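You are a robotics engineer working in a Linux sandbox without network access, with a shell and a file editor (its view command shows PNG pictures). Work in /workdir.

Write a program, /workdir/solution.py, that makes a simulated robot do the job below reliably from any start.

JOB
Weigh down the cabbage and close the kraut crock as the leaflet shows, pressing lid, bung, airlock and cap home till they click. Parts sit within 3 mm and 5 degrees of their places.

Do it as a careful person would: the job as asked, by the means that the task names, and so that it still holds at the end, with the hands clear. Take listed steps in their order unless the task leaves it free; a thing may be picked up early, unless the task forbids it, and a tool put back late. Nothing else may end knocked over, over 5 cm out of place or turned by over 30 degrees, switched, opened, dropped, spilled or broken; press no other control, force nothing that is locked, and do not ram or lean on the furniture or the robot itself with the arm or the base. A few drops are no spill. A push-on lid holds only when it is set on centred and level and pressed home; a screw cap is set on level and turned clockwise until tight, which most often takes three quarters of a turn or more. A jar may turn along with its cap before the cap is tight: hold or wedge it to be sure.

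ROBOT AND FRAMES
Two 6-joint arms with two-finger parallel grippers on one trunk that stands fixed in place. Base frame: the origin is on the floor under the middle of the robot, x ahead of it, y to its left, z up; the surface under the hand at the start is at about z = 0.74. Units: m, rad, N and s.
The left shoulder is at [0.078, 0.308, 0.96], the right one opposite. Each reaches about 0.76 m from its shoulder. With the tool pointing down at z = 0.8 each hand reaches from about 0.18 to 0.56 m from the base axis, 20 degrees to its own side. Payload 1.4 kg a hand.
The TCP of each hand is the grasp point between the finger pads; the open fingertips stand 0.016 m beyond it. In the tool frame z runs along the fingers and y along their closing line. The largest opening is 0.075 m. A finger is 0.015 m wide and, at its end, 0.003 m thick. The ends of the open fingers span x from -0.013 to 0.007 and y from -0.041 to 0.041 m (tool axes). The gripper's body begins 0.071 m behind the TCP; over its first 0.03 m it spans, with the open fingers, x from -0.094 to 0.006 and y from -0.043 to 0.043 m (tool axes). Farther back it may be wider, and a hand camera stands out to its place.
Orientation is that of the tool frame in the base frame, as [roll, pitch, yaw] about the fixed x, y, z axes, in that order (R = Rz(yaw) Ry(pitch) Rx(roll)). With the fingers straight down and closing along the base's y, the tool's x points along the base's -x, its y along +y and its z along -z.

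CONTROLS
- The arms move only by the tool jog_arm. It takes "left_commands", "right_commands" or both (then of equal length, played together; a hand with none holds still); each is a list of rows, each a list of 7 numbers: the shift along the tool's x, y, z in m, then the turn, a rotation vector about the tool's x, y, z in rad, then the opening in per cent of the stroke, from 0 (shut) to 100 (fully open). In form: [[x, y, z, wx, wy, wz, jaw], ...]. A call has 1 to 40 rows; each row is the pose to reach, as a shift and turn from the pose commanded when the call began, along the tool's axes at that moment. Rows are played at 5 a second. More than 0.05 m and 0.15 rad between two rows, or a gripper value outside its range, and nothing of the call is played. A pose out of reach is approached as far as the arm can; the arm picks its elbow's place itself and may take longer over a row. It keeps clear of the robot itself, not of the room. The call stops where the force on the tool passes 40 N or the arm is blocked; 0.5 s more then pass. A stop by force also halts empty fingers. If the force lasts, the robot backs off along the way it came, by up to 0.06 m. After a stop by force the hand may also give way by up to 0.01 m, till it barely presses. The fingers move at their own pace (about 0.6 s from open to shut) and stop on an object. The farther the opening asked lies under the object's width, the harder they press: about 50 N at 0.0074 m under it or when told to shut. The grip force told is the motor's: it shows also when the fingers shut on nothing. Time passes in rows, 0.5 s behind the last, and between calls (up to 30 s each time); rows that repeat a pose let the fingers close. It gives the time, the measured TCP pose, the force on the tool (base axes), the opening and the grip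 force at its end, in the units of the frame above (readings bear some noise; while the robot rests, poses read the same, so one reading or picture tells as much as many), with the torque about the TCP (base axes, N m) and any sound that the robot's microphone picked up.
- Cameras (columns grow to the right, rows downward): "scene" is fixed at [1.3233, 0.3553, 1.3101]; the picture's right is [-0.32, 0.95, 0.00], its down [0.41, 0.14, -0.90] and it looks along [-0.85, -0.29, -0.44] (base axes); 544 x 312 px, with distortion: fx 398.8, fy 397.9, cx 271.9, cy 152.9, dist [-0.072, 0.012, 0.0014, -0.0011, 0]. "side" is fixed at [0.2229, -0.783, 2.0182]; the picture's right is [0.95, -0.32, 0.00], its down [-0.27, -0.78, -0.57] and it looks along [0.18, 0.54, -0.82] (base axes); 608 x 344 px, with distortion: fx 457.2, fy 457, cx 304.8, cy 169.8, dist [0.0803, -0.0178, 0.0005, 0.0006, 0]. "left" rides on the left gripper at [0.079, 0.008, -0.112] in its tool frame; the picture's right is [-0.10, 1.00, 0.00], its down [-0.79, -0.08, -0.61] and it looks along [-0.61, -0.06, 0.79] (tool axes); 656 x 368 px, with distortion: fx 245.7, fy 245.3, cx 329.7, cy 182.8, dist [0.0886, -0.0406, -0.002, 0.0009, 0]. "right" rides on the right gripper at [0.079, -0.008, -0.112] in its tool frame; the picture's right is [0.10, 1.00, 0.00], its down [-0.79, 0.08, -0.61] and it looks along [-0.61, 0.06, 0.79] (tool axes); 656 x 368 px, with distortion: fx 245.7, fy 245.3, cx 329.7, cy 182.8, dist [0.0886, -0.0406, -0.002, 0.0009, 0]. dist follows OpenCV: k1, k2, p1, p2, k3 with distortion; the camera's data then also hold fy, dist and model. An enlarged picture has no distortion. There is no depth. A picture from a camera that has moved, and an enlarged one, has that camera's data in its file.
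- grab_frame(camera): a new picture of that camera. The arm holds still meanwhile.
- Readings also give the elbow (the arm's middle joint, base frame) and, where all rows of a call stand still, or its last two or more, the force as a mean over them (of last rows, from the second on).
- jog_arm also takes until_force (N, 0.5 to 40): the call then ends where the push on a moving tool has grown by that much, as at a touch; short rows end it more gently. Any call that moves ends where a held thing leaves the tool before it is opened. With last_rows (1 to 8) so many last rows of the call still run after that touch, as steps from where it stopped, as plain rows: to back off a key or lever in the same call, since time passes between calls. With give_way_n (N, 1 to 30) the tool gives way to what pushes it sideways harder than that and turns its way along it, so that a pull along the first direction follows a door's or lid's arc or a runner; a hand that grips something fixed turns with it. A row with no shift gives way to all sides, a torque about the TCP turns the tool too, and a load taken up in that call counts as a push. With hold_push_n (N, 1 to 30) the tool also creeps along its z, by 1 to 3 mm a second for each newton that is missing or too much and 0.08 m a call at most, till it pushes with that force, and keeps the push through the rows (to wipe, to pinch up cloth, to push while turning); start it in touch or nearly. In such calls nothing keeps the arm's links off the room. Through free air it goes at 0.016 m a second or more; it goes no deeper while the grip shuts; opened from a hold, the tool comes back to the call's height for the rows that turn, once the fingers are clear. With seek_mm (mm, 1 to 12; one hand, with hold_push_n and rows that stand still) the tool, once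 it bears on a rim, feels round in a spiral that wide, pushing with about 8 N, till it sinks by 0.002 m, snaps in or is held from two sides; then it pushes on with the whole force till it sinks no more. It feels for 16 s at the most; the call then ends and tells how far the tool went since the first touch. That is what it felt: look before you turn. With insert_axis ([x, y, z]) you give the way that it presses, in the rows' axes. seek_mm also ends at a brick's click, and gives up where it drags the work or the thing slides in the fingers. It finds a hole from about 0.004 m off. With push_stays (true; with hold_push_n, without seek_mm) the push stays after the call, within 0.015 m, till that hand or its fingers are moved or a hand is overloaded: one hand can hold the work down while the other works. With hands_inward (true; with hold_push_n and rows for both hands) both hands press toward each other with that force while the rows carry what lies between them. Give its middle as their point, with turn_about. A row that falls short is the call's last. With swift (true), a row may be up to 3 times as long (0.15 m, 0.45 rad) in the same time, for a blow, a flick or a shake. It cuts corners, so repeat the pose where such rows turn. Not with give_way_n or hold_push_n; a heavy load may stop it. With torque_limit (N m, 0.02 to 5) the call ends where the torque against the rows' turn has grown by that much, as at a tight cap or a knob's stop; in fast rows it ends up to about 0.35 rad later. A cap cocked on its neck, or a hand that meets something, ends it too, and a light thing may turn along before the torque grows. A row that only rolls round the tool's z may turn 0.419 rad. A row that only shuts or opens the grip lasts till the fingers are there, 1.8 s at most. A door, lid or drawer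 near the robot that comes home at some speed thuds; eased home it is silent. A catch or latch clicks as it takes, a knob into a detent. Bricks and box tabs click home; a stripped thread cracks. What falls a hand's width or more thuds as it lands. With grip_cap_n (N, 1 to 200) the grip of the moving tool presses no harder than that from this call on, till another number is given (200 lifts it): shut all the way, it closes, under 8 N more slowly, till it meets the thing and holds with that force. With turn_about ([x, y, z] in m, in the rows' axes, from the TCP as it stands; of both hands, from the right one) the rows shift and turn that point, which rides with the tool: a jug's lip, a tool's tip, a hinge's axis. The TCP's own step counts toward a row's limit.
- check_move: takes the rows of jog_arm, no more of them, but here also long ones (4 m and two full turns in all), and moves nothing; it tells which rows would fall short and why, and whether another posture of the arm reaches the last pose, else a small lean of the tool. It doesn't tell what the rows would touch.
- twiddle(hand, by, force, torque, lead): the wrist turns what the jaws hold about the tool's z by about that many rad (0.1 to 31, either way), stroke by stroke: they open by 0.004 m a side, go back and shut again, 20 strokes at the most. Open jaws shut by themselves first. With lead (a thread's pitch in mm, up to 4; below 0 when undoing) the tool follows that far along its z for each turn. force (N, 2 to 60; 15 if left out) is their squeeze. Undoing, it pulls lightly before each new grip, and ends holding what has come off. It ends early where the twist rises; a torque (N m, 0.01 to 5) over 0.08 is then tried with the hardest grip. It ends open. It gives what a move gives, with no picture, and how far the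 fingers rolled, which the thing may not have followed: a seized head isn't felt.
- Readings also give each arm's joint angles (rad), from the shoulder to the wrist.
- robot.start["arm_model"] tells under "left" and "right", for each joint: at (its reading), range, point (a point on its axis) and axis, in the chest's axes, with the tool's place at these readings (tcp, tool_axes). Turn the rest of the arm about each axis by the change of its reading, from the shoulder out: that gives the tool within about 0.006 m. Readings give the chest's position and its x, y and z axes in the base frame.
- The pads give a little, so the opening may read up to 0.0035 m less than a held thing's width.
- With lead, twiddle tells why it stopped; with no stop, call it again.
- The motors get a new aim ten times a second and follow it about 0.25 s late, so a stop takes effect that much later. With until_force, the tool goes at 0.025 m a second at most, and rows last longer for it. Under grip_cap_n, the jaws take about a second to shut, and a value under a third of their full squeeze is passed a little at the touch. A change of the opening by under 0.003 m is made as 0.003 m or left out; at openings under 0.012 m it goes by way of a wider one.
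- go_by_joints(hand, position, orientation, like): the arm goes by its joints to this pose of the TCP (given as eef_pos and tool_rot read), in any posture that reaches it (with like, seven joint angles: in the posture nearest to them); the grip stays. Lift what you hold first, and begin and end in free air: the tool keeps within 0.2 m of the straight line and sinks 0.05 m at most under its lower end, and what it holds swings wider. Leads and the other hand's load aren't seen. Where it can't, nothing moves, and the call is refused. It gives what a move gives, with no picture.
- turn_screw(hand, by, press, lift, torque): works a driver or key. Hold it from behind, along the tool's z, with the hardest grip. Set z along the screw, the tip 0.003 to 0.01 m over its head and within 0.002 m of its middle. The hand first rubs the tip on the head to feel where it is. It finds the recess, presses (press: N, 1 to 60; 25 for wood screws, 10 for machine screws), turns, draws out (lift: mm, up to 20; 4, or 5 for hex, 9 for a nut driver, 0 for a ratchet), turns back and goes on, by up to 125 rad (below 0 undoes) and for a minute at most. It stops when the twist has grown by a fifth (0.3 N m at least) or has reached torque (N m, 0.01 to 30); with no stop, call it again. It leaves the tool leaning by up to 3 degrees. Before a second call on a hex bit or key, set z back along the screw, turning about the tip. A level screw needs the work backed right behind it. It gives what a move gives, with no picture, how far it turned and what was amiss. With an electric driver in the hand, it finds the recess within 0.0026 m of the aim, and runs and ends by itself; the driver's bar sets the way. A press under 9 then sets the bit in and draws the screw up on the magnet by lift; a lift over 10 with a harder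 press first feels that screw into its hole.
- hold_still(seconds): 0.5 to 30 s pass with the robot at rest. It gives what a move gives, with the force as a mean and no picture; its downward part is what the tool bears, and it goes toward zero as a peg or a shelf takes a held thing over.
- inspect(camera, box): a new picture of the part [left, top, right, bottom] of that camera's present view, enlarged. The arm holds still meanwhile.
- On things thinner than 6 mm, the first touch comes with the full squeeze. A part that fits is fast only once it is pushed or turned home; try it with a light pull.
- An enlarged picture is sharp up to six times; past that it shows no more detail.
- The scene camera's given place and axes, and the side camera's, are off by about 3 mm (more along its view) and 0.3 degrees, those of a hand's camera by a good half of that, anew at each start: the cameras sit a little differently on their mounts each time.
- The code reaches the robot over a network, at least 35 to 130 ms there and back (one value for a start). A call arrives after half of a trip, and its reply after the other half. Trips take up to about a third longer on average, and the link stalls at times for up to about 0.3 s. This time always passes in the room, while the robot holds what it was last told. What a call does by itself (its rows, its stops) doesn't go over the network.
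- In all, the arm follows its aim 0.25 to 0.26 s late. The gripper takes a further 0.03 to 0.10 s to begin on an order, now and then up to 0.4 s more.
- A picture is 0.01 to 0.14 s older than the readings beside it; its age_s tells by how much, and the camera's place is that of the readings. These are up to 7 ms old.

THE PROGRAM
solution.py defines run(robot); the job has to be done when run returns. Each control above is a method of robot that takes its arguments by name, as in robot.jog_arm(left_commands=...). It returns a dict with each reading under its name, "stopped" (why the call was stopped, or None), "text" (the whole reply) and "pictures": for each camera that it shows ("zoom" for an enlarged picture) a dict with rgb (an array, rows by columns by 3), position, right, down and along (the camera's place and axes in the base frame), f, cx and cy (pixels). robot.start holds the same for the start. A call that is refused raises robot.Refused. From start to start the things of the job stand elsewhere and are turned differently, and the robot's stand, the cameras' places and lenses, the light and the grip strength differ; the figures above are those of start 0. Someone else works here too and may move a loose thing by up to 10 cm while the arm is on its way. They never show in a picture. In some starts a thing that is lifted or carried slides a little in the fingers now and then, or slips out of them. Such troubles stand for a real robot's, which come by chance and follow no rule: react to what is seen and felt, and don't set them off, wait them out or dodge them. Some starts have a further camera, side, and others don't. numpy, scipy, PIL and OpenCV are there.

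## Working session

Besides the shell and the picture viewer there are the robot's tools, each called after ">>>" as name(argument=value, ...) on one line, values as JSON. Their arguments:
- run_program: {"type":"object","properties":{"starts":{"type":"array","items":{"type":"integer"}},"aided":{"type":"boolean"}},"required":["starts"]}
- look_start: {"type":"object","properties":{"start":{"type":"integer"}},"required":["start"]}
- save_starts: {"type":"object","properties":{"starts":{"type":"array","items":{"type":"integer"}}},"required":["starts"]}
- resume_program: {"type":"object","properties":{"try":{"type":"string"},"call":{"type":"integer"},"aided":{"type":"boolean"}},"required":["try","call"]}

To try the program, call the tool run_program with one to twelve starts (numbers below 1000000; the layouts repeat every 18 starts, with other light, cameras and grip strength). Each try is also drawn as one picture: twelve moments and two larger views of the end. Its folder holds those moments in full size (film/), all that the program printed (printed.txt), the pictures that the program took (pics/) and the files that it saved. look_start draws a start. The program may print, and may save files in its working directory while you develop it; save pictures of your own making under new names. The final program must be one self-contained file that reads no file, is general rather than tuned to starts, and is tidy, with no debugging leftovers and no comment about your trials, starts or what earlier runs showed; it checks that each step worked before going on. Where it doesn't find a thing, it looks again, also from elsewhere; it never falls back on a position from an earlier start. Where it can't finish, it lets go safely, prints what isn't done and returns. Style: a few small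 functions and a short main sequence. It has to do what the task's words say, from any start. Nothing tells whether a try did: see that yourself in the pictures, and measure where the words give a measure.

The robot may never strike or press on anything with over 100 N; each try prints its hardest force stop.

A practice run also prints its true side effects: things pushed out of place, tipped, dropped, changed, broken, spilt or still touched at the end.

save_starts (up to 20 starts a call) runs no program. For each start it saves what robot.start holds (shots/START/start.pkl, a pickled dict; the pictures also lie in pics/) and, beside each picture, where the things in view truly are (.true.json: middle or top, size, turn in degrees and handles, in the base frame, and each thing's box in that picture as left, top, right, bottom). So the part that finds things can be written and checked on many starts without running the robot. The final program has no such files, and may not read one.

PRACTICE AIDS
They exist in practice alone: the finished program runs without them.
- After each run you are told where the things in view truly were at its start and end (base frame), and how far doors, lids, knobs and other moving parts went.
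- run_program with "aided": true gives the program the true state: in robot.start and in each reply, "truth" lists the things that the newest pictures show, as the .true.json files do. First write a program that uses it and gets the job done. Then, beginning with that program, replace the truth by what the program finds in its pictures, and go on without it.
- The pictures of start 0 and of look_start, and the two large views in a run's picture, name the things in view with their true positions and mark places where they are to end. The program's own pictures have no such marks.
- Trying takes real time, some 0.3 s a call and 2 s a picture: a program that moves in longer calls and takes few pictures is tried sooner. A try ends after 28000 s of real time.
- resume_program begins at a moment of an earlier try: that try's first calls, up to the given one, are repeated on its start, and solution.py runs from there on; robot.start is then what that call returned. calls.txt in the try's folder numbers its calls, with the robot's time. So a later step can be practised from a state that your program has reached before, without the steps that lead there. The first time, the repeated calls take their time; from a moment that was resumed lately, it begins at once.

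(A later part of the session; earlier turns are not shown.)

```bash
cd /workdir && python3 tmp/l7.py 050; python3 tmp/l8.py 050; cmp solution.py final_e.py && cmp solution.py runs/050_start60029/solution.py && echo same
```

```text
60014 192 q0.72 | stone [-0.1  1.5] q0.83 | stone [ 0.7  0.6] q0.54 | plate [-0.9 -1.3] q0.76
60016 244 q0.74 | stone [ 0.1  0.8] q0.81 | stone [-0.3 -0.8] q0.65 | plate [-0.3  0.6] q0.85
60017 221 q0.73 | stone [ 0.8  1.4] q0.82 | stone [-0.6  0.3] q0.59 | plate [ 0.4  0.2] q0.82
60018 219 q0.80 | stone [ 0.6 -0.5] q0.56 | stone [ 0.4  1.4] q0.87 | plate [ 0.5 -1.2] q0.87
60019 186 q0.72 | stone [-1.5  0.3] q0.64 | stone [-0.0 -0.6] q0.76 | plate [ 0.2  1.3] q0.58
60021 207 q0.77 | stone [ 0.2 -0.5] q0.50 | stone [-0.5  0.8] q0.82 | plate [ 0.1 -1.1] q0.82
60022 199 q0.79 | stone [ 0.1  1.4] q0.85 | stone [ 0.1 -0.4] q0.53 | plate [-0.4 -1.3] q0.87
60023 288 q0.78 | stone [-1.4 -0.8] q0.71 | stone [ 0.4  0.2] q0.73 | plate [-0.4  0.6] q0.86
60024 198 q0.75 | stone [ 0.4  0.2] q0.52 | stone [-1.6 -0.2] q0.85 | plate [ 1.1  0.2] q0.83
60026 302 q0.80 | stone [ 0.2  0.2] q0.87 | stone [ 0.7 -0.1] q0.56 | plate [ 1.5 -0.2] q0.83
60028 215 q0.75 | stone [ 0.4  0.5] q0.52 | stone [ 0.5  0.7] q0.87 | plate [-0.1 -0.6] q0.81
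60029 277 q0.71 | stone [-1.0 -0.2] q0.84 | stone [-0.2  0.4] q0.53 | plate [-1.4  1.3] q0.75
60014 349 q 0.81 0.59 0.67 q 0.71 0.60 0.61 cuptop [-0.1  0.8] bell-cup [ 0.1  0.6] bell-lid [-0.0  1.1]
60016 384 q 0.67 0.59 0.70 q 0.77 0.67 0.64 cuptop [-0.5 -0.4] bell-cup [ 0.6  0.2] bell-lid [ 0.2  0.0]
60017 374 q 0.74 0.65 0.73 q 0.80 0.65 0.72 cuptop [ 0.5  0.4] bell-cup [ 0.7  1.2] bell-lid [ 1.0  1.5]
60018 373 q 0.79 0.60 0.66 q 0.77 0.58 0.71 cuptop [-0.3 -0.3] bell-cup [ 0.2 -2.6] bell-lid [-0.0 -2.7]
60019 321 q 0.65 0.54 0.71 q 0.87 0.71 0.74 cuptop [ 0.3  0.3] bell-cup [-0.0 -0.6] bell-lid [ 0.2 -0.4]
60021 355 q 0.00 0.65 0.66 q 0.79 0.75 0.67 cuptop [ 0.3  0.3] bell-cup [ 0.9 -0.0] bell-lid [ 1.1  0.1]
60022 348 q 0.00 0.56 0.68 q 0.78 0.71 0.64 cuptop [-1.0 -0.7] bell-cup [ 0.1  0.9] bell-lid [-0.5  0.4]
60023 427 q 0.00 0.64 0.69 q 0.79 0.64 0.68 cuptop [ 0.4  0.3] bell-cup [-0.1 -0.8] bell-lid [ 0.1 -0.6]
60024 352 q 0.77 0.63 0.74 q 0.79 0.68 0.67 cuptop [ 0.5  0.2] bell-cup [-0.8  0.8] bell-lid [-0.5  1.0]
60026 440 q 0.00 0.64 0.75 q 0.78 0.63 0.70 cuptop [ 0.1  0.2] bell-cup [-0.1 -0.2] bell-lid [-0.0 -0.2]
60028 378 q 0.00 0.54 0.61 q 0.78 0.63 0.65 cuptop [ 0.6  0.5] bell-cup [-0.1  0.8] bell-lid [ 0.3  1.1]
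60029 455 q 0.66 0.55 0.67 q 0.82 0.67 0.67 cuptop [-0.3 -0.2] bell-cup [ 0.3 -0.1] bell-lid [ 0.2 -0.2]
same
```

View /workdir/runs/050_start60029/film.png

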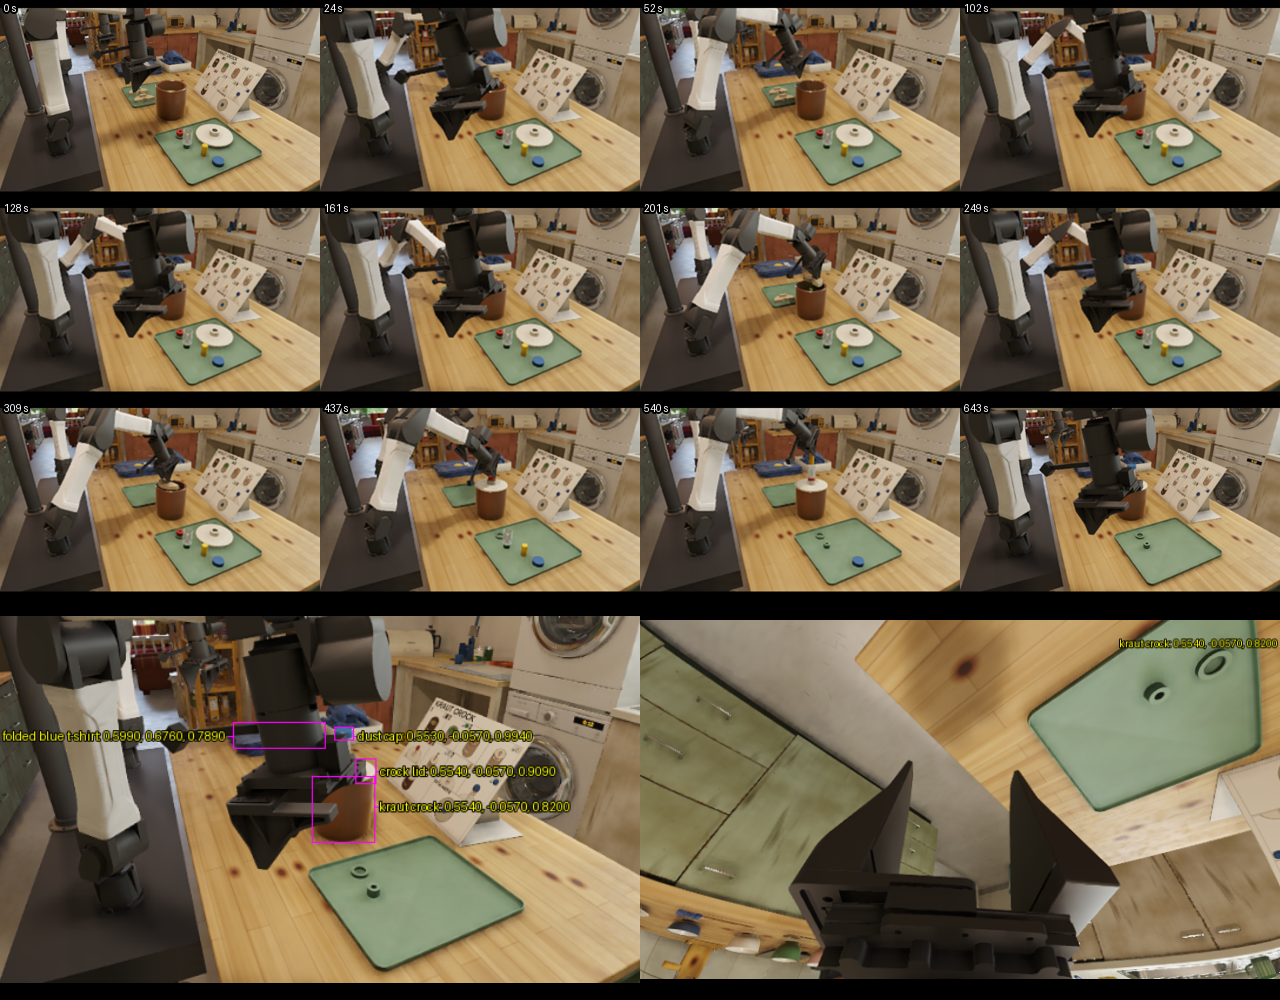

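>>> run_program(starts=[70002,70003,70005,70010,70015,70017,70022,70027,70031,70034,70036,70037])

```text
start 70002: the program ran to its end; ended at 535 s after 351 calls; force stops 0; side effects: none; picture: runs/051_start70002/film.png
truly, at the start (base frame, m): kraut crock middle [0.554, 0.012, 0.82], turned -135.0 degrees; brine plate middle [0.625, 0.265, 0.762], turned -90.0 degrees; stone weight middle [0.47, 0.351, 0.761], turned 0.0 degrees; stone weight middle [0.47, 0.241, 0.761], turned 0.0 degrees; airlock bell middle [0.491, -0.308, 0.767], turned -176.0 degrees; crock lid middle [0.598, -0.253, 0.762], turned -86.0 degrees; bung middle [0.464, -0.197, 0.758], turned -86.0 degrees; airlock cup middle [0.459, -0.267, 0.783], turned -86.0 degrees; dust cap middle [0.521, -0.388, 0.752], turned -86.0 degrees; crock weights tray middle [0.555, 0.305, 0.747], turned -90.0 degrees
truly, at the end (base frame, m): kraut crock middle [0.554, 0.012, 0.82], turned -135.0 degrees; brine plate middle [0.555, 0.011, 0.863], turned -116.0 degrees; stone weight middle [0.576, -0.009, 0.866], turned -134.0 degrees; stone weight middle [0.531, 0.035, 0.866], turned 45.0 degrees; airlock bell middle [0.555, 0.012, 0.968], turned -141.0 degrees; crock lid middle [0.554, 0.012, 0.909], turned -34.0 degrees; bung middle [0.554, 0.012, 0.927], turned -58.0 degrees; airlock cup middle [0.554, 0.012, 0.958], turned -47.0 degrees; dust cap middle [0.555, 0.012, 0.994], turned -43.0 degrees; airlock parts tray middle [0.535, -0.287, 0.751], turned -86.0 degrees; folded blue t-shirt middle [0.549, 0.726, 0.789], turned 90.0 degrees; crock weights tray middle [0.555, 0.305, 0.747], turned -90.0 degrees; folded blue t-shirt middle [0.533, 0.725, 0.769], turned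 91.0 degrees
The crock is weighed down and closed.

start 70003: the program ran to its end; ended at 536 s after 380 calls; force stops 0; side effects: none; picture: runs/051_start70003/film.png
truly, at the start (base frame, m): kraut crock middle [0.521, -0.032, 0.82], turned -1.0 degrees; brine plate middle [0.632, 0.206, 0.762], turned -88.0 degrees; stone weight middle [0.474, 0.287, 0.761], turned 2.0 degrees; stone weight middle [0.477, 0.177, 0.761], turned 2.0 degrees; airlock bell middle [0.544, -0.333, 0.767], turned -122.0 degrees; crock lid middle [0.67, -0.275, 0.762], turned -90.0 degrees; bung middle [0.54, -0.21, 0.758], turned -90.0 degrees; airlock cup middle [0.53, -0.28, 0.783], turned -90.0 degrees; dust cap middle [0.585, -0.405, 0.752], turned -90.0 degrees; crock weights tray middle [0.56, 0.244, 0.747], turned -88.0 degrees
truly, at the end (base frame, m): kraut crock middle [0.521, -0.032, 0.82], turned -1.0 degrees; brine plate middle [0.521, -0.033, 0.863], turned -116.0 degrees; stone weight middle [0.52, -0.062, 0.866], turned 178.0 degrees; stone weight middle [0.522, -0.001, 0.866], turned 0.0 degrees; airlock bell middle [0.522, -0.032, 0.968], turned -85.0 degrees; crock lid middle [0.521, -0.032, 0.909], turned -31.0 degrees; bung middle [0.521, -0.032, 0.927], turned -61.0 degrees; airlock cup middle [0.521, -0.032, 0.958], turned -32.0 degrees; dust cap middle [0.521, -0.032, 0.994], turned -48.0 degrees; crock weights tray middle [0.56, 0.244, 0.747], turned -88.0 degrees
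The crock is weighed down and closed.

start 70005: the program ran to its end; ended at 486 s after 330 calls; force stops 0; side effects: none; picture: runs/051_start70005/film.png
truly, at the start (base frame, m): kraut crock middle [0.54, 0.022, 0.82], turned 37.0 degrees; brine plate middle [0.675, 0.265, 0.762], turned -90.0 degrees; stone weight middle [0.52, 0.351, 0.761], turned 0.0 degrees; stone weight middle [0.52, 0.241, 0.761], turned 0.0 degrees; airlock bell middle [0.54, -0.35, 0.767], turned -90.0 degrees; crock lid middle [0.669, -0.255, 0.762], turned 81.0 degrees; bung middle [0.54, -0.21, 0.758], turned -90.0 degrees; airlock cup middle [0.53, -0.28, 0.783], turned -90.0 degrees; dust cap middle [0.585, -0.405, 0.752], turned -90.0 degrees; crock weights tray middle [0.605, 0.305, 0.747], turned -90.0 degrees; airlock parts tray middle [0.605, -0.305, 0.751], turned -90.0 degrees
truly, at the end (base frame, m): kraut crock middle [0.541, 0.022, 0.82], turned 37.0 degrees; brine plate middle [0.541, 0.022, 0.863], turned -116.0 degrees; stone weight middle [0.559, -0.003, 0.866], turned -143.0 degrees; stone weight middle [0.523, 0.045, 0.866], turned 37.0 degrees; airlock bell middle [0.542, 0.022, 0.968], turned -47.0 degrees; crock lid middle [0.541, 0.022, 0.909], turned 131.0 degrees; bung middle [0.541, 0.022, 0.927], turned -58.0 degrees; airlock cup middle [0.541, 0.022, 0.958], turned -62.0 degrees; dust cap middle [0.541, 0.022, 0.994], turned -45.0 degrees
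The crock is weighed down and closed.

start 70010: the program ran to its end; ended at 647 s after 465 calls; force stops 0; side effects: none; picture: runs/051_start70010/film.png
truly, at the start (base frame, m): kraut crock middle [0.532, -0.029, 0.82], turned -108.0 degrees; brine plate middle [0.675, 0.215, 0.762], turned -90.0 degrees; stone weight middle [0.52, 0.301, 0.761], turned 0.0 degrees; stone weight middle [0.52, 0.191, 0.761], turned 0.0 degrees; airlock bell middle [0.539, -0.387, 0.767], turned -90.0 degrees; crock lid middle [0.668, -0.311, 0.762], turned -90.0 degrees; bung middle [0.538, -0.247, 0.758], turned -90.0 degrees; airlock cup middle [0.528, -0.317, 0.783], turned -90.0 degrees; dust cap middle [0.584, -0.442, 0.752], turned -90.0 degrees; crock weights tray middle [0.605, 0.255, 0.747], turned -90.0 degrees; spacer sleeve middle [0.39, 0.377, 0.581], turned 0.0 degrees
truly, at the end (base frame, m): kraut crock middle [0.532, -0.029, 0.82], turned -108.0 degrees; brine plate middle [0.53, -0.03, 0.863], turned -116.0 degrees; stone weight middle [0.561, -0.039, 0.866], turned -107.0 degrees; stone weight middle [0.503, -0.019, 0.866], turned 72.0 degrees; airlock bell middle [0.532, -0.03, 0.968], turned -47.0 degrees; crock lid middle [0.532, -0.029, 0.909], turned -39.0 degrees; bung middle [0.532, -0.029, 0.927], turned -57.0 degrees; airlock cup middle [0.532, -0.029, 0.958], turned -57.0 degrees; dust cap middle [0.532, -0.029, 0.994], turned -45.0 degrees; folded blue t-shirt middle [0.599, 0.676, 0.789], turned 90.0 degrees
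Looking again, as the left arm stopped in row 6 (left hand): the held thing left the tool; the commanded pose is now the measured one.
The crock is weighed down and closed.

start 70015: the program ran to its end; ended at 617 s after 437 calls; force stops 0; side effects: none; picture: runs/051_start70015/film.png
truly, at the start (base frame, m): kraut crock middle [0.554, 0.035, 0.82], turned -164.0 degrees; brine plate middle [0.675, 0.265, 0.762], turned -90.0 degrees; stone weight middle [0.52, 0.351, 0.761], turned 0.0 degrees; stone weight middle [0.52, 0.241, 0.761], turned 0.0 degrees; airlock bell middle [0.54, -0.35, 0.767], turned -90.0 degrees; crock lid middle [0.668, -0.25, 0.762], turned 104.0 degrees; bung middle [0.54, -0.21, 0.758], turned -90.0 degrees; airlock cup middle [0.53, -0.28, 0.783], turned -90.0 degrees; dust cap middle [0.585, -0.405, 0.752], turned -90.0 degrees; crock weights tray middle [0.605, 0.305, 0.747], turned -90.0 degrees
truly, at the end (base frame, m): kraut crock middle [0.554, 0.035, 0.82], turned -164.0 degrees; brine plate middle [0.554, 0.036, 0.863], turned -115.0 degrees; stone weight middle [0.545, 0.064, 0.866], turned 17.0 degrees; stone weight middle [0.561, 0.006, 0.866], turned -163.0 degrees; airlock bell middle [0.555, 0.035, 0.968], turned -48.0 degrees; crock lid middle [0.554, 0.035, 0.909], turned 154.0 degrees; bung middle [0.554, 0.035, 0.927], turned -57.0 degrees; airlock cup middle [0.554, 0.035, 0.958], turned -61.0 degrees; dust cap middle [0.555, 0.035, 0.994], turned -44.0 degrees; airlock parts tray middle [0.605, -0.305, 0.751], turned -90.0 degrees
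The crock is weighed down and closed.

start 70017: the program ran to its end; ended at 599 s after 408 calls; force stops 0; side effects: none; picture: runs/051_start70017/film.png
truly, at the start (base frame, m): kraut crock middle [0.561, 0.084, 0.82], turned 57.0 degrees; brine plate middle [0.675, 0.315, 0.762], turned -90.0 degrees; stone weight middle [0.52, 0.401, 0.761], turned 0.0 degrees; stone weight middle [0.52, 0.291, 0.761], turned 0.0 degrees; airlock bell middle [0.535, -0.324, 0.767], turned -123.0 degrees; crock lid middle [0.67, -0.225, 0.762], turned -90.0 degrees; bung middle [0.54, -0.16, 0.758], turned -90.0 degrees; airlock cup middle [0.53, -0.23, 0.783], turned -90.0 degrees; dust cap middle [0.585, -0.355, 0.752], turned -90.0 degrees; crock weights tray middle [0.605, 0.355, 0.747], turned -90.0 degrees
truly, at the end (base frame, m): kraut crock middle [0.561, 0.084, 0.82], turned 57.0 degrees; brine plate middle [0.561, 0.083, 0.863], turned -115.0 degrees; stone weight middle [0.587, 0.066, 0.866], turned -123.0 degrees; stone weight middle [0.535, 0.1, 0.866], turned 56.0 degrees; airlock bell middle [0.562, 0.085, 0.968], turned -81.0 degrees; crock lid middle [0.561, 0.084, 0.909], turned -30.0 degrees; bung middle [0.561, 0.084, 0.927], turned -69.0 degrees; airlock cup middle [0.561, 0.084, 0.958], turned -65.0 degrees; dust cap middle [0.562, 0.084, 0.994], turned -18.0 degrees
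The crock is weighed down and closed.

start 70022: the program ran to its end; ended at 525 s after 368 calls; force stops 0; side effects: none; picture: runs/051_start70022/film.png
truly, at the start (base frame, m): kraut crock middle [0.556, 0.025, 0.82], turned 87.0 degrees; brine plate middle [0.675, 0.315, 0.762], turned -90.0 degrees; stone weight middle [0.52, 0.401, 0.761], turned 0.0 degrees; stone weight middle [0.52, 0.291, 0.761], turned 0.0 degrees; airlock bell middle [0.54, -0.3, 0.767], turned -90.0 degrees; crock lid middle [0.67, -0.225, 0.762], turned -90.0 degrees; bung middle [0.54, -0.16, 0.758], turned -90.0 degrees; airlock cup middle [0.53, -0.23, 0.783], turned -90.0 degrees; dust cap middle [0.585, -0.355, 0.752], turned -90.0 degrees; crock weights tray middle [0.605, 0.355, 0.747], turned -90.0 degrees
truly, at the end (base frame, m): kraut crock middle [0.556, 0.024, 0.82], turned 87.0 degrees; brine plate middle [0.555, 0.024, 0.863], turned -122.0 degrees; stone weight middle [0.587, 0.023, 0.866], turned -92.0 degrees; stone weight middle [0.525, 0.027, 0.866], turned 87.0 degrees; airlock bell middle [0.556, 0.026, 0.968], turned -55.0 degrees; crock lid middle [0.556, 0.024, 0.909], turned -33.0 degrees; bung middle [0.556, 0.024, 0.927], turned -74.0 degrees; airlock cup middle [0.556, 0.024, 0.958], turned -67.0 degrees; dust cap middle [0.556, 0.024, 0.994], turned -52.0 degrees
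The crock is weighed down and closed.

start 70027: the program ran to its end; ended at 561 s after 370 calls; force stops 0; side effects: none; picture: runs/051_start70027/film.png
truly, at the start (base frame, m): kraut crock middle [0.336, 0.447, 0.82], turned 0.0 degrees; brine plate middle [0.219, 0.665, 0.762], turned -45.0 degrees; stone weight middle [0.049, 0.616, 0.761], turned 45.0 degrees; stone weight middle [0.127, 0.538, 0.761], turned 45.0 degrees; airlock bell middle [0.559, 0.134, 0.767], turned -45.0 degrees; crock lid middle [0.598, 0.279, 0.762], turned -45.0 degrees; bung middle [0.46, 0.233, 0.758], turned -45.0 degrees; airlock cup middle [0.502, 0.177, 0.783], turned -45.0 degrees; dust cap middle [0.629, 0.127, 0.752], turned -45.0 degrees; crock weights tray middle [0.141, 0.643, 0.747], turned -45.0 degrees
truly, at the end (base frame, m): kraut crock middle [0.336, 0.447, 0.82], turned 0.0 degrees; brine plate middle [0.336, 0.447, 0.863], turned -84.0 degrees; stone weight middle [0.336, 0.478, 0.866], turned -1.0 degrees; stone weight middle [0.335, 0.417, 0.866], turned 179.0 degrees; airlock bell middle [0.336, 0.447, 0.968], turned 1.0 degrees; crock lid middle [0.336, 0.447, 0.909], turned -16.0 degrees; bung middle [0.336, 0.447, 0.927], turned -8.0 degrees; airlock cup middle [0.336, 0.447, 0.958], turned 2.0 degrees; dust cap middle [0.336, 0.447, 0.994], turned 0.0 degrees; crock weights tray middle [0.141, 0.643, 0.747], turned -45.0 degrees
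The crock is weighed down and closed.

start 70031: the program ran to its end; ended at 556 s after 398 calls; force stops 0; side effects: none; picture: runs/051_start70031/film.png
truly, at the start (base frame, m): kraut crock middle [0.588, 0.078, 0.82], turned -38.0 degrees; brine plate middle [0.675, 0.315, 0.762], turned -90.0 degrees; stone weight middle [0.52, 0.401, 0.761], turned 0.0 degrees; stone weight middle [0.52, 0.291, 0.761], turned 0.0 degrees; airlock bell middle [0.54, -0.3, 0.767], turned -90.0 degrees; crock lid middle [0.67, -0.225, 0.762], turned -90.0 degrees; bung middle [0.54, -0.16, 0.758], turned -90.0 degrees; airlock cup middle [0.53, -0.23, 0.783], turned -90.0 degrees; dust cap middle [0.585, -0.355, 0.752], turned -90.0 degrees; crock weights tray middle [0.605, 0.355, 0.747], turned -90.0 degrees
truly, at the end (base frame, m): kraut crock middle [0.588, 0.078, 0.82], turned -38.0 degrees; brine plate middle [0.588, 0.078, 0.863], turned -115.0 degrees; stone weight middle [0.57, 0.054, 0.866], turned 142.0 degrees; stone weight middle [0.607, 0.103, 0.866], turned -37.0 degrees; airlock bell middle [0.588, 0.078, 0.968], turned -53.0 degrees; crock lid middle [0.588, 0.078, 0.909], turned -10.0 degrees; bung middle [0.588, 0.078, 0.927], turned -68.0 degrees; airlock cup middle [0.588, 0.078, 0.958], turned -62.0 degrees; dust cap middle [0.588, 0.078, 0.994], turned -23.0 degrees
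The crock is weighed down and closed.

start 70034: the program ran to its end; ended at 718 s after 510 calls; force stops 0; side effects: none; picture: runs/051_start70034/film.png
truly, at the start (base frame, m): kraut crock middle [0.608, 0.06, 0.82], turned 44.0 degrees; brine plate middle [0.675, 0.315, 0.762], turned -90.0 degrees; stone weight middle [0.52, 0.401, 0.761], turned 0.0 degrees; stone weight middle [0.52, 0.291, 0.761], turned 0.0 degrees; airlock bell middle [0.54, -0.3, 0.767], turned -90.0 degrees; crock lid middle [0.67, -0.225, 0.762], turned -90.0 degrees; bung middle [0.54, -0.16, 0.758], turned -90.0 degrees; airlock cup middle [0.53, -0.23, 0.783], turned -90.0 degrees; dust cap middle [0.585, -0.355, 0.752], turned -90.0 degrees; crock weights tray middle [0.605, 0.355, 0.747], turned -90.0 degrees
truly, at the end (base frame, m): kraut crock middle [0.608, 0.06, 0.82], turned 44.0 degrees; brine plate middle [0.61, 0.058, 0.863], turned -122.0 degrees; stone weight middle [0.63, 0.035, 0.866], turned -136.0 degrees; stone weight middle [0.588, 0.082, 0.866], turned 44.0 degrees; airlock bell middle [0.609, 0.059, 0.968], turned -55.0 degrees; crock lid middle [0.608, 0.06, 0.909], turned -12.0 degrees; bung middle [0.608, 0.06, 0.927], turned -71.0 degrees; airlock cup middle [0.608, 0.06, 0.958], turned -71.0 degrees; dust cap middle [0.608, 0.06, 0.994], turned -26.0 degrees
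Looking again, as the plate is not where it should be.
The crock is weighed down and closed.

start 70036: the program ran to its end; ended at 578 s after 415 calls; force stops 0; side effects: none; picture: runs/051_start70036/film.png
truly, at the start (base frame, m): kraut crock middle [0.56, 0.047, 0.82], turned -103.0 degrees; brine plate middle [0.675, 0.265, 0.762], turned -90.0 degrees; stone weight middle [0.52, 0.351, 0.761], turned 0.0 degrees; stone weight middle [0.52, 0.241, 0.761], turned 0.0 degrees; airlock bell middle [0.535, -0.34, 0.767], turned -87.0 degrees; crock lid middle [0.662, -0.24, 0.762], turned 103.0 degrees; bung middle [0.529, -0.201, 0.758], turned -87.0 degrees; airlock cup middle [0.522, -0.271, 0.783], turned -87.0 degrees; dust cap middle [0.583, -0.393, 0.752], turned -87.0 degrees; crock weights tray middle [0.605, 0.305, 0.747], turned -90.0 degrees
truly, at the end (base frame, m): kraut crock middle [0.56, 0.047, 0.82], turned -103.0 degrees; brine plate middle [0.56, 0.047, 0.863], turned -113.0 degrees; stone weight middle [0.59, 0.041, 0.866], turned -103.0 degrees; stone weight middle [0.529, 0.053, 0.866], turned 78.0 degrees; airlock bell middle [0.56, 0.047, 0.968], turned -46.0 degrees; crock lid middle [0.56, 0.047, 0.909], turned 150.0 degrees; bung middle [0.56, 0.047, 0.927], turned -44.0 degrees; airlock cup middle [0.56, 0.047, 0.958], turned -58.0 degrees; dust cap middle [0.561, 0.047, 0.994], turned -44.0 degrees; airlock parts tray middle [0.598, -0.293, 0.751], turned -87.0 degrees
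The crock is weighed down and closed.

start 70037: the program ran to its end; ended at 686 s after 525 calls; force stops 0; side effects: none; picture: runs/051_start70037/film.png
truly, at the start (base frame, m): kraut crock middle [0.554, -0.057, 0.82], turned 103.0 degrees; brine plate middle [0.629, 0.173, 0.762], turned -89.0 degrees; stone weight middle [0.474, 0.257, 0.761], turned 1.0 degrees; stone weight middle [0.475, 0.147, 0.761], turned 1.0 degrees; airlock bell middle [0.536, -0.387, 0.767], turned 144.0 degrees; crock lid middle [0.639, -0.311, 0.762], turned -88.0 degrees; bung middle [0.506, -0.251, 0.758], turned -88.0 degrees; airlock cup middle [0.499, -0.321, 0.783], turned -88.0 degrees; dust cap middle [0.559, -0.444, 0.752], turned -88.0 degrees; crock weights tray middle [0.559, 0.212, 0.747], turned -89.0 degrees
truly, at the end (base frame, m): kraut crock middle [0.554, -0.057, 0.82], turned 103.0 degrees; brine plate middle [0.554, -0.056, 0.863], turned -122.0 degrees; stone weight middle [0.524, -0.064, 0.866], turned 103.0 degrees; stone weight middle [0.584, -0.05, 0.866], turned -79.0 degrees; airlock bell middle [0.555, -0.055, 0.968], turned 177.0 degrees; crock lid middle [0.554, -0.057, 0.909], turned -40.0 degrees; bung middle [0.554, -0.057, 0.927], turned -68.0 degrees; airlock cup middle [0.554, -0.056, 0.958], turned -61.0 degrees; dust cap middle [0.554, -0.056, 0.994], turned -46.0 degrees; folded blue t-shirt middle [0.599, 0.676, 0.789], turned 90.0 degrees
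Looking again, as the plate is not where it should be.
The crock is weighed down and closed.
```

```bash
cd /workdir && cmp solution.py final_e.py && echo same && python3 tmp/l7.py 051; python3 tmp/l8.py 051
```

```text
same
70002 189 q0.69 | stone [ 0.3 -0.5] q0.51 | stone [-0.8  1.7] q0.81 | plate [ 0.5 -0.8] q0.74
70003 217 q0.76 | stone [ 0.8  0.5] q0.58 | stone [ 1.0  0.5] q0.81 | plate [ 0.2 -0.7] q0.79
70005 182 q0.76 | stone [-0.4 -0.8] q0.83 | stone [ 0.5  0.2] q0.53 | plate [ 0.2 -0.3] q0.84
70010 316 q0.74 | stone [ 0.7  0.6] q0.50 | stone [ 0.9  0.0] q0.86 | plate [-1.4 -0.7] q0.80
70015 317 q0.68 | stone [ 1.6 -1.0] q0.52 | stone [-0.5  0.3] q0.75 | plate [-0.7  0.7] q0.78
70017 212 q0.72 | stone [-0.8  0.6] q0.83 | stone [-0.0  0.6] q0.50 | plate [-0.3 -0.8] q0.75
70022 200 q0.73 | stone [ 0.8  0.8] q0.82 | stone [ 1.0  0.3] q0.49 | plate [-0.8 -0.4] q0.82
70027 228 q0.77 | stone [-0.7  0.1] q0.67 | stone [ 0.4 -0.5] q0.77 | plate [ 0.3 -0.0] q0.58
70031 230 q0.75 | stone [-0.6  0.0] q0.65 | stone [-0.2 -0.6] q0.69 | plate [ 0.2  0.0] q0.72
70034 325 q0.79 | stone [ 0.4  0.5] q0.86 | stone [ 1.7  0.9] q0.56 | plate [ 1.3 -1.3] q0.77
70036 231 q0.74 | stone [-0.0 -0.4] q0.51 | stone [ 0.2  1.0] q0.84 | plate [-0.2  0.3] q0.82
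70037 386 q0.75 | stone [-0.6  0.9] q0.84 | stone [-0.4  0.3] q0.52 | plate [ 0.6  1.0] q0.88
70002 358 q 0.82 0.58 0.68 q 0.72 0.57 0.63 cuptop [ 0.1  0.2] bell-cup [ 0.3 -0.5] bell-lid [ 0.3 -0.4]
70003 372 q 0.72 0.56 0.69 q 0.81 0.69 0.64 cuptop [ 0.1  0.2] bell-cup [ 1.0 -0.1] bell-lid [ 1.0  0.1]
70005 334 q 0.00 0.60 0.64 q 0.78 0.71 0.64 cuptop [-0.4 -0.3] bell-cup [ 0.7  0.2] bell-lid [ 0.4  0.0]
70010 472 q 0.71 0.61 0.69 q 0.79 0.67 0.65 cuptop [ 0.3  0.4] bell-cup [ 0.3 -0.4] bell-lid [ 0.5 -0.1]
70015 450 q 0.73 0.60 0.64 q 0.71 0.60 0.61 cuptop [-0.0  0.4] bell-cup [ 0.3 -0.3] bell-lid [ 0.2 -0.0]
70017 386 q 0.00 0.60 0.59 q 0.55 0.65 0.60 cuptop [ 0.5  0.4] bell-cup [ 0.1  1.4] bell-lid [ 0.5  1.7]
70022 347 q 0.74 0.61 0.69 q 0.74 0.66 0.62 cuptop [ 0.1  0.1] bell-cup [ 0.1  1.1] bell-lid [ 0.2  1.2]
70027 378 q 0.69 0.65 0.73 q 0.88 0.73 0.76 cuptop [ 0.9  0.1] bell-cup [ 0.2 -0.2] bell-lid [ 0.8 -0.1]
70031 385 q 0.00 0.67 0.68 q 0.70 0.66 0.65 cuptop [ 0.2  0.1] bell-cup [-0.4 -0.3] bell-lid [-0.2 -0.3]
70034 497 q 0.00 0.63 0.70 q 0.77 0.72 0.65 cuptop [-0.1  0.0] bell-cup [ 0.2 -0.5] bell-lid [ 0.2 -0.5]
70036 414 q 0.00 0.65 0.65 q 0.77 0.71 0.65 cuptop [ 0.3  0.2] bell-cup [-0.8  0.2] bell-lid [-0.6  0.3]
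70037 537 q 0.68 0.66 0.71 q 0.78 0.70 0.67 cuptop [ 0.4  0.5] bell-cup [ 0.8  1.1] bell-lid [ 1.0  1.5]
```

```bash
cd /workdir && wc -l solution.py && python3 -c "import ast;ast.parse(open('solution.py').read());print('ok')" && grep -nE "open\(|pickle|truth|imwrite|\.save\(|np\.load|start [0-9]|TODO|debug" solution.py; tail -n 60 solution.py
```

```text
1190 solution.py
ok
    kit, mishap = arms[0].kit, False
    while part := next((part for part in kit if not part.fitted), None):
        part.tries += 1
        if part.tries > 8:
            raise Trouble(f'the {part.name} would not go to its place')
        try:
            if mishap:
                recover(arms, part)
            mishap = False
            if not any(arm.load for arm in arms):
                take, put = plan(arms, part, places_for(kit, part))
                arm, other = sorted(arms, key=lambda arm: arm is not take.arm)
                goal = inv(kit[0].pose) @ put.place
                other.park()
                pick_up(part, take)
            if on_table(put.place):
                set_aside(arm, put.place)
            else:
                fit(arm, other, part, goal)
        except Trouble as trouble:
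            print(f'Looking again, as {trouble}.')
            mishap = True


# ---------------------------------------------------------------- the job

def get_bearings(arms):
    """Find the crock, learn the arms' errors on it, and find its label and the parts."""
    kit, crock = arms[0].kit, arms[0].kit[0]
    crock.pose, view = find_crock(arms)
    views = [view]
    for arm in arms:
        arm.errors = np.zeros(9)
        find_fingers(arm)
    for arm, other in (arms, arms[::-1]):
        other.park()
        views += calibrate(arm, crock)
    arms[1].park()
    crock.pose = crock.pose @ spin(2, find_label(arms, crock, views))
    survey(arms, kit[1:])


def run(robot):
    kit = make_kit()
    arms = [Arm(robot, side, kit) for side in ('left', 'right')]
    try:
        try:
            get_bearings(arms)
        except Trouble as trouble:
            print(f'Looking again, as {trouble}.')
            get_bearings(arms)
        assemble(arms)
        print('The crock is weighed down and closed.')
    except (Trouble, robot.Refused) as trouble:
        print(f'Stopped, as {trouble}. Not fitted:', ', '.join(part.name for part in kit if not part.fitted))
    for arm in sorted(arms, key=Arm.holds):
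        try:
            withdraw(arm)
        except (Trouble, robot.Refused) as trouble:
            print(f'The {arm.side} hand is not clear, as {trouble}.')
```

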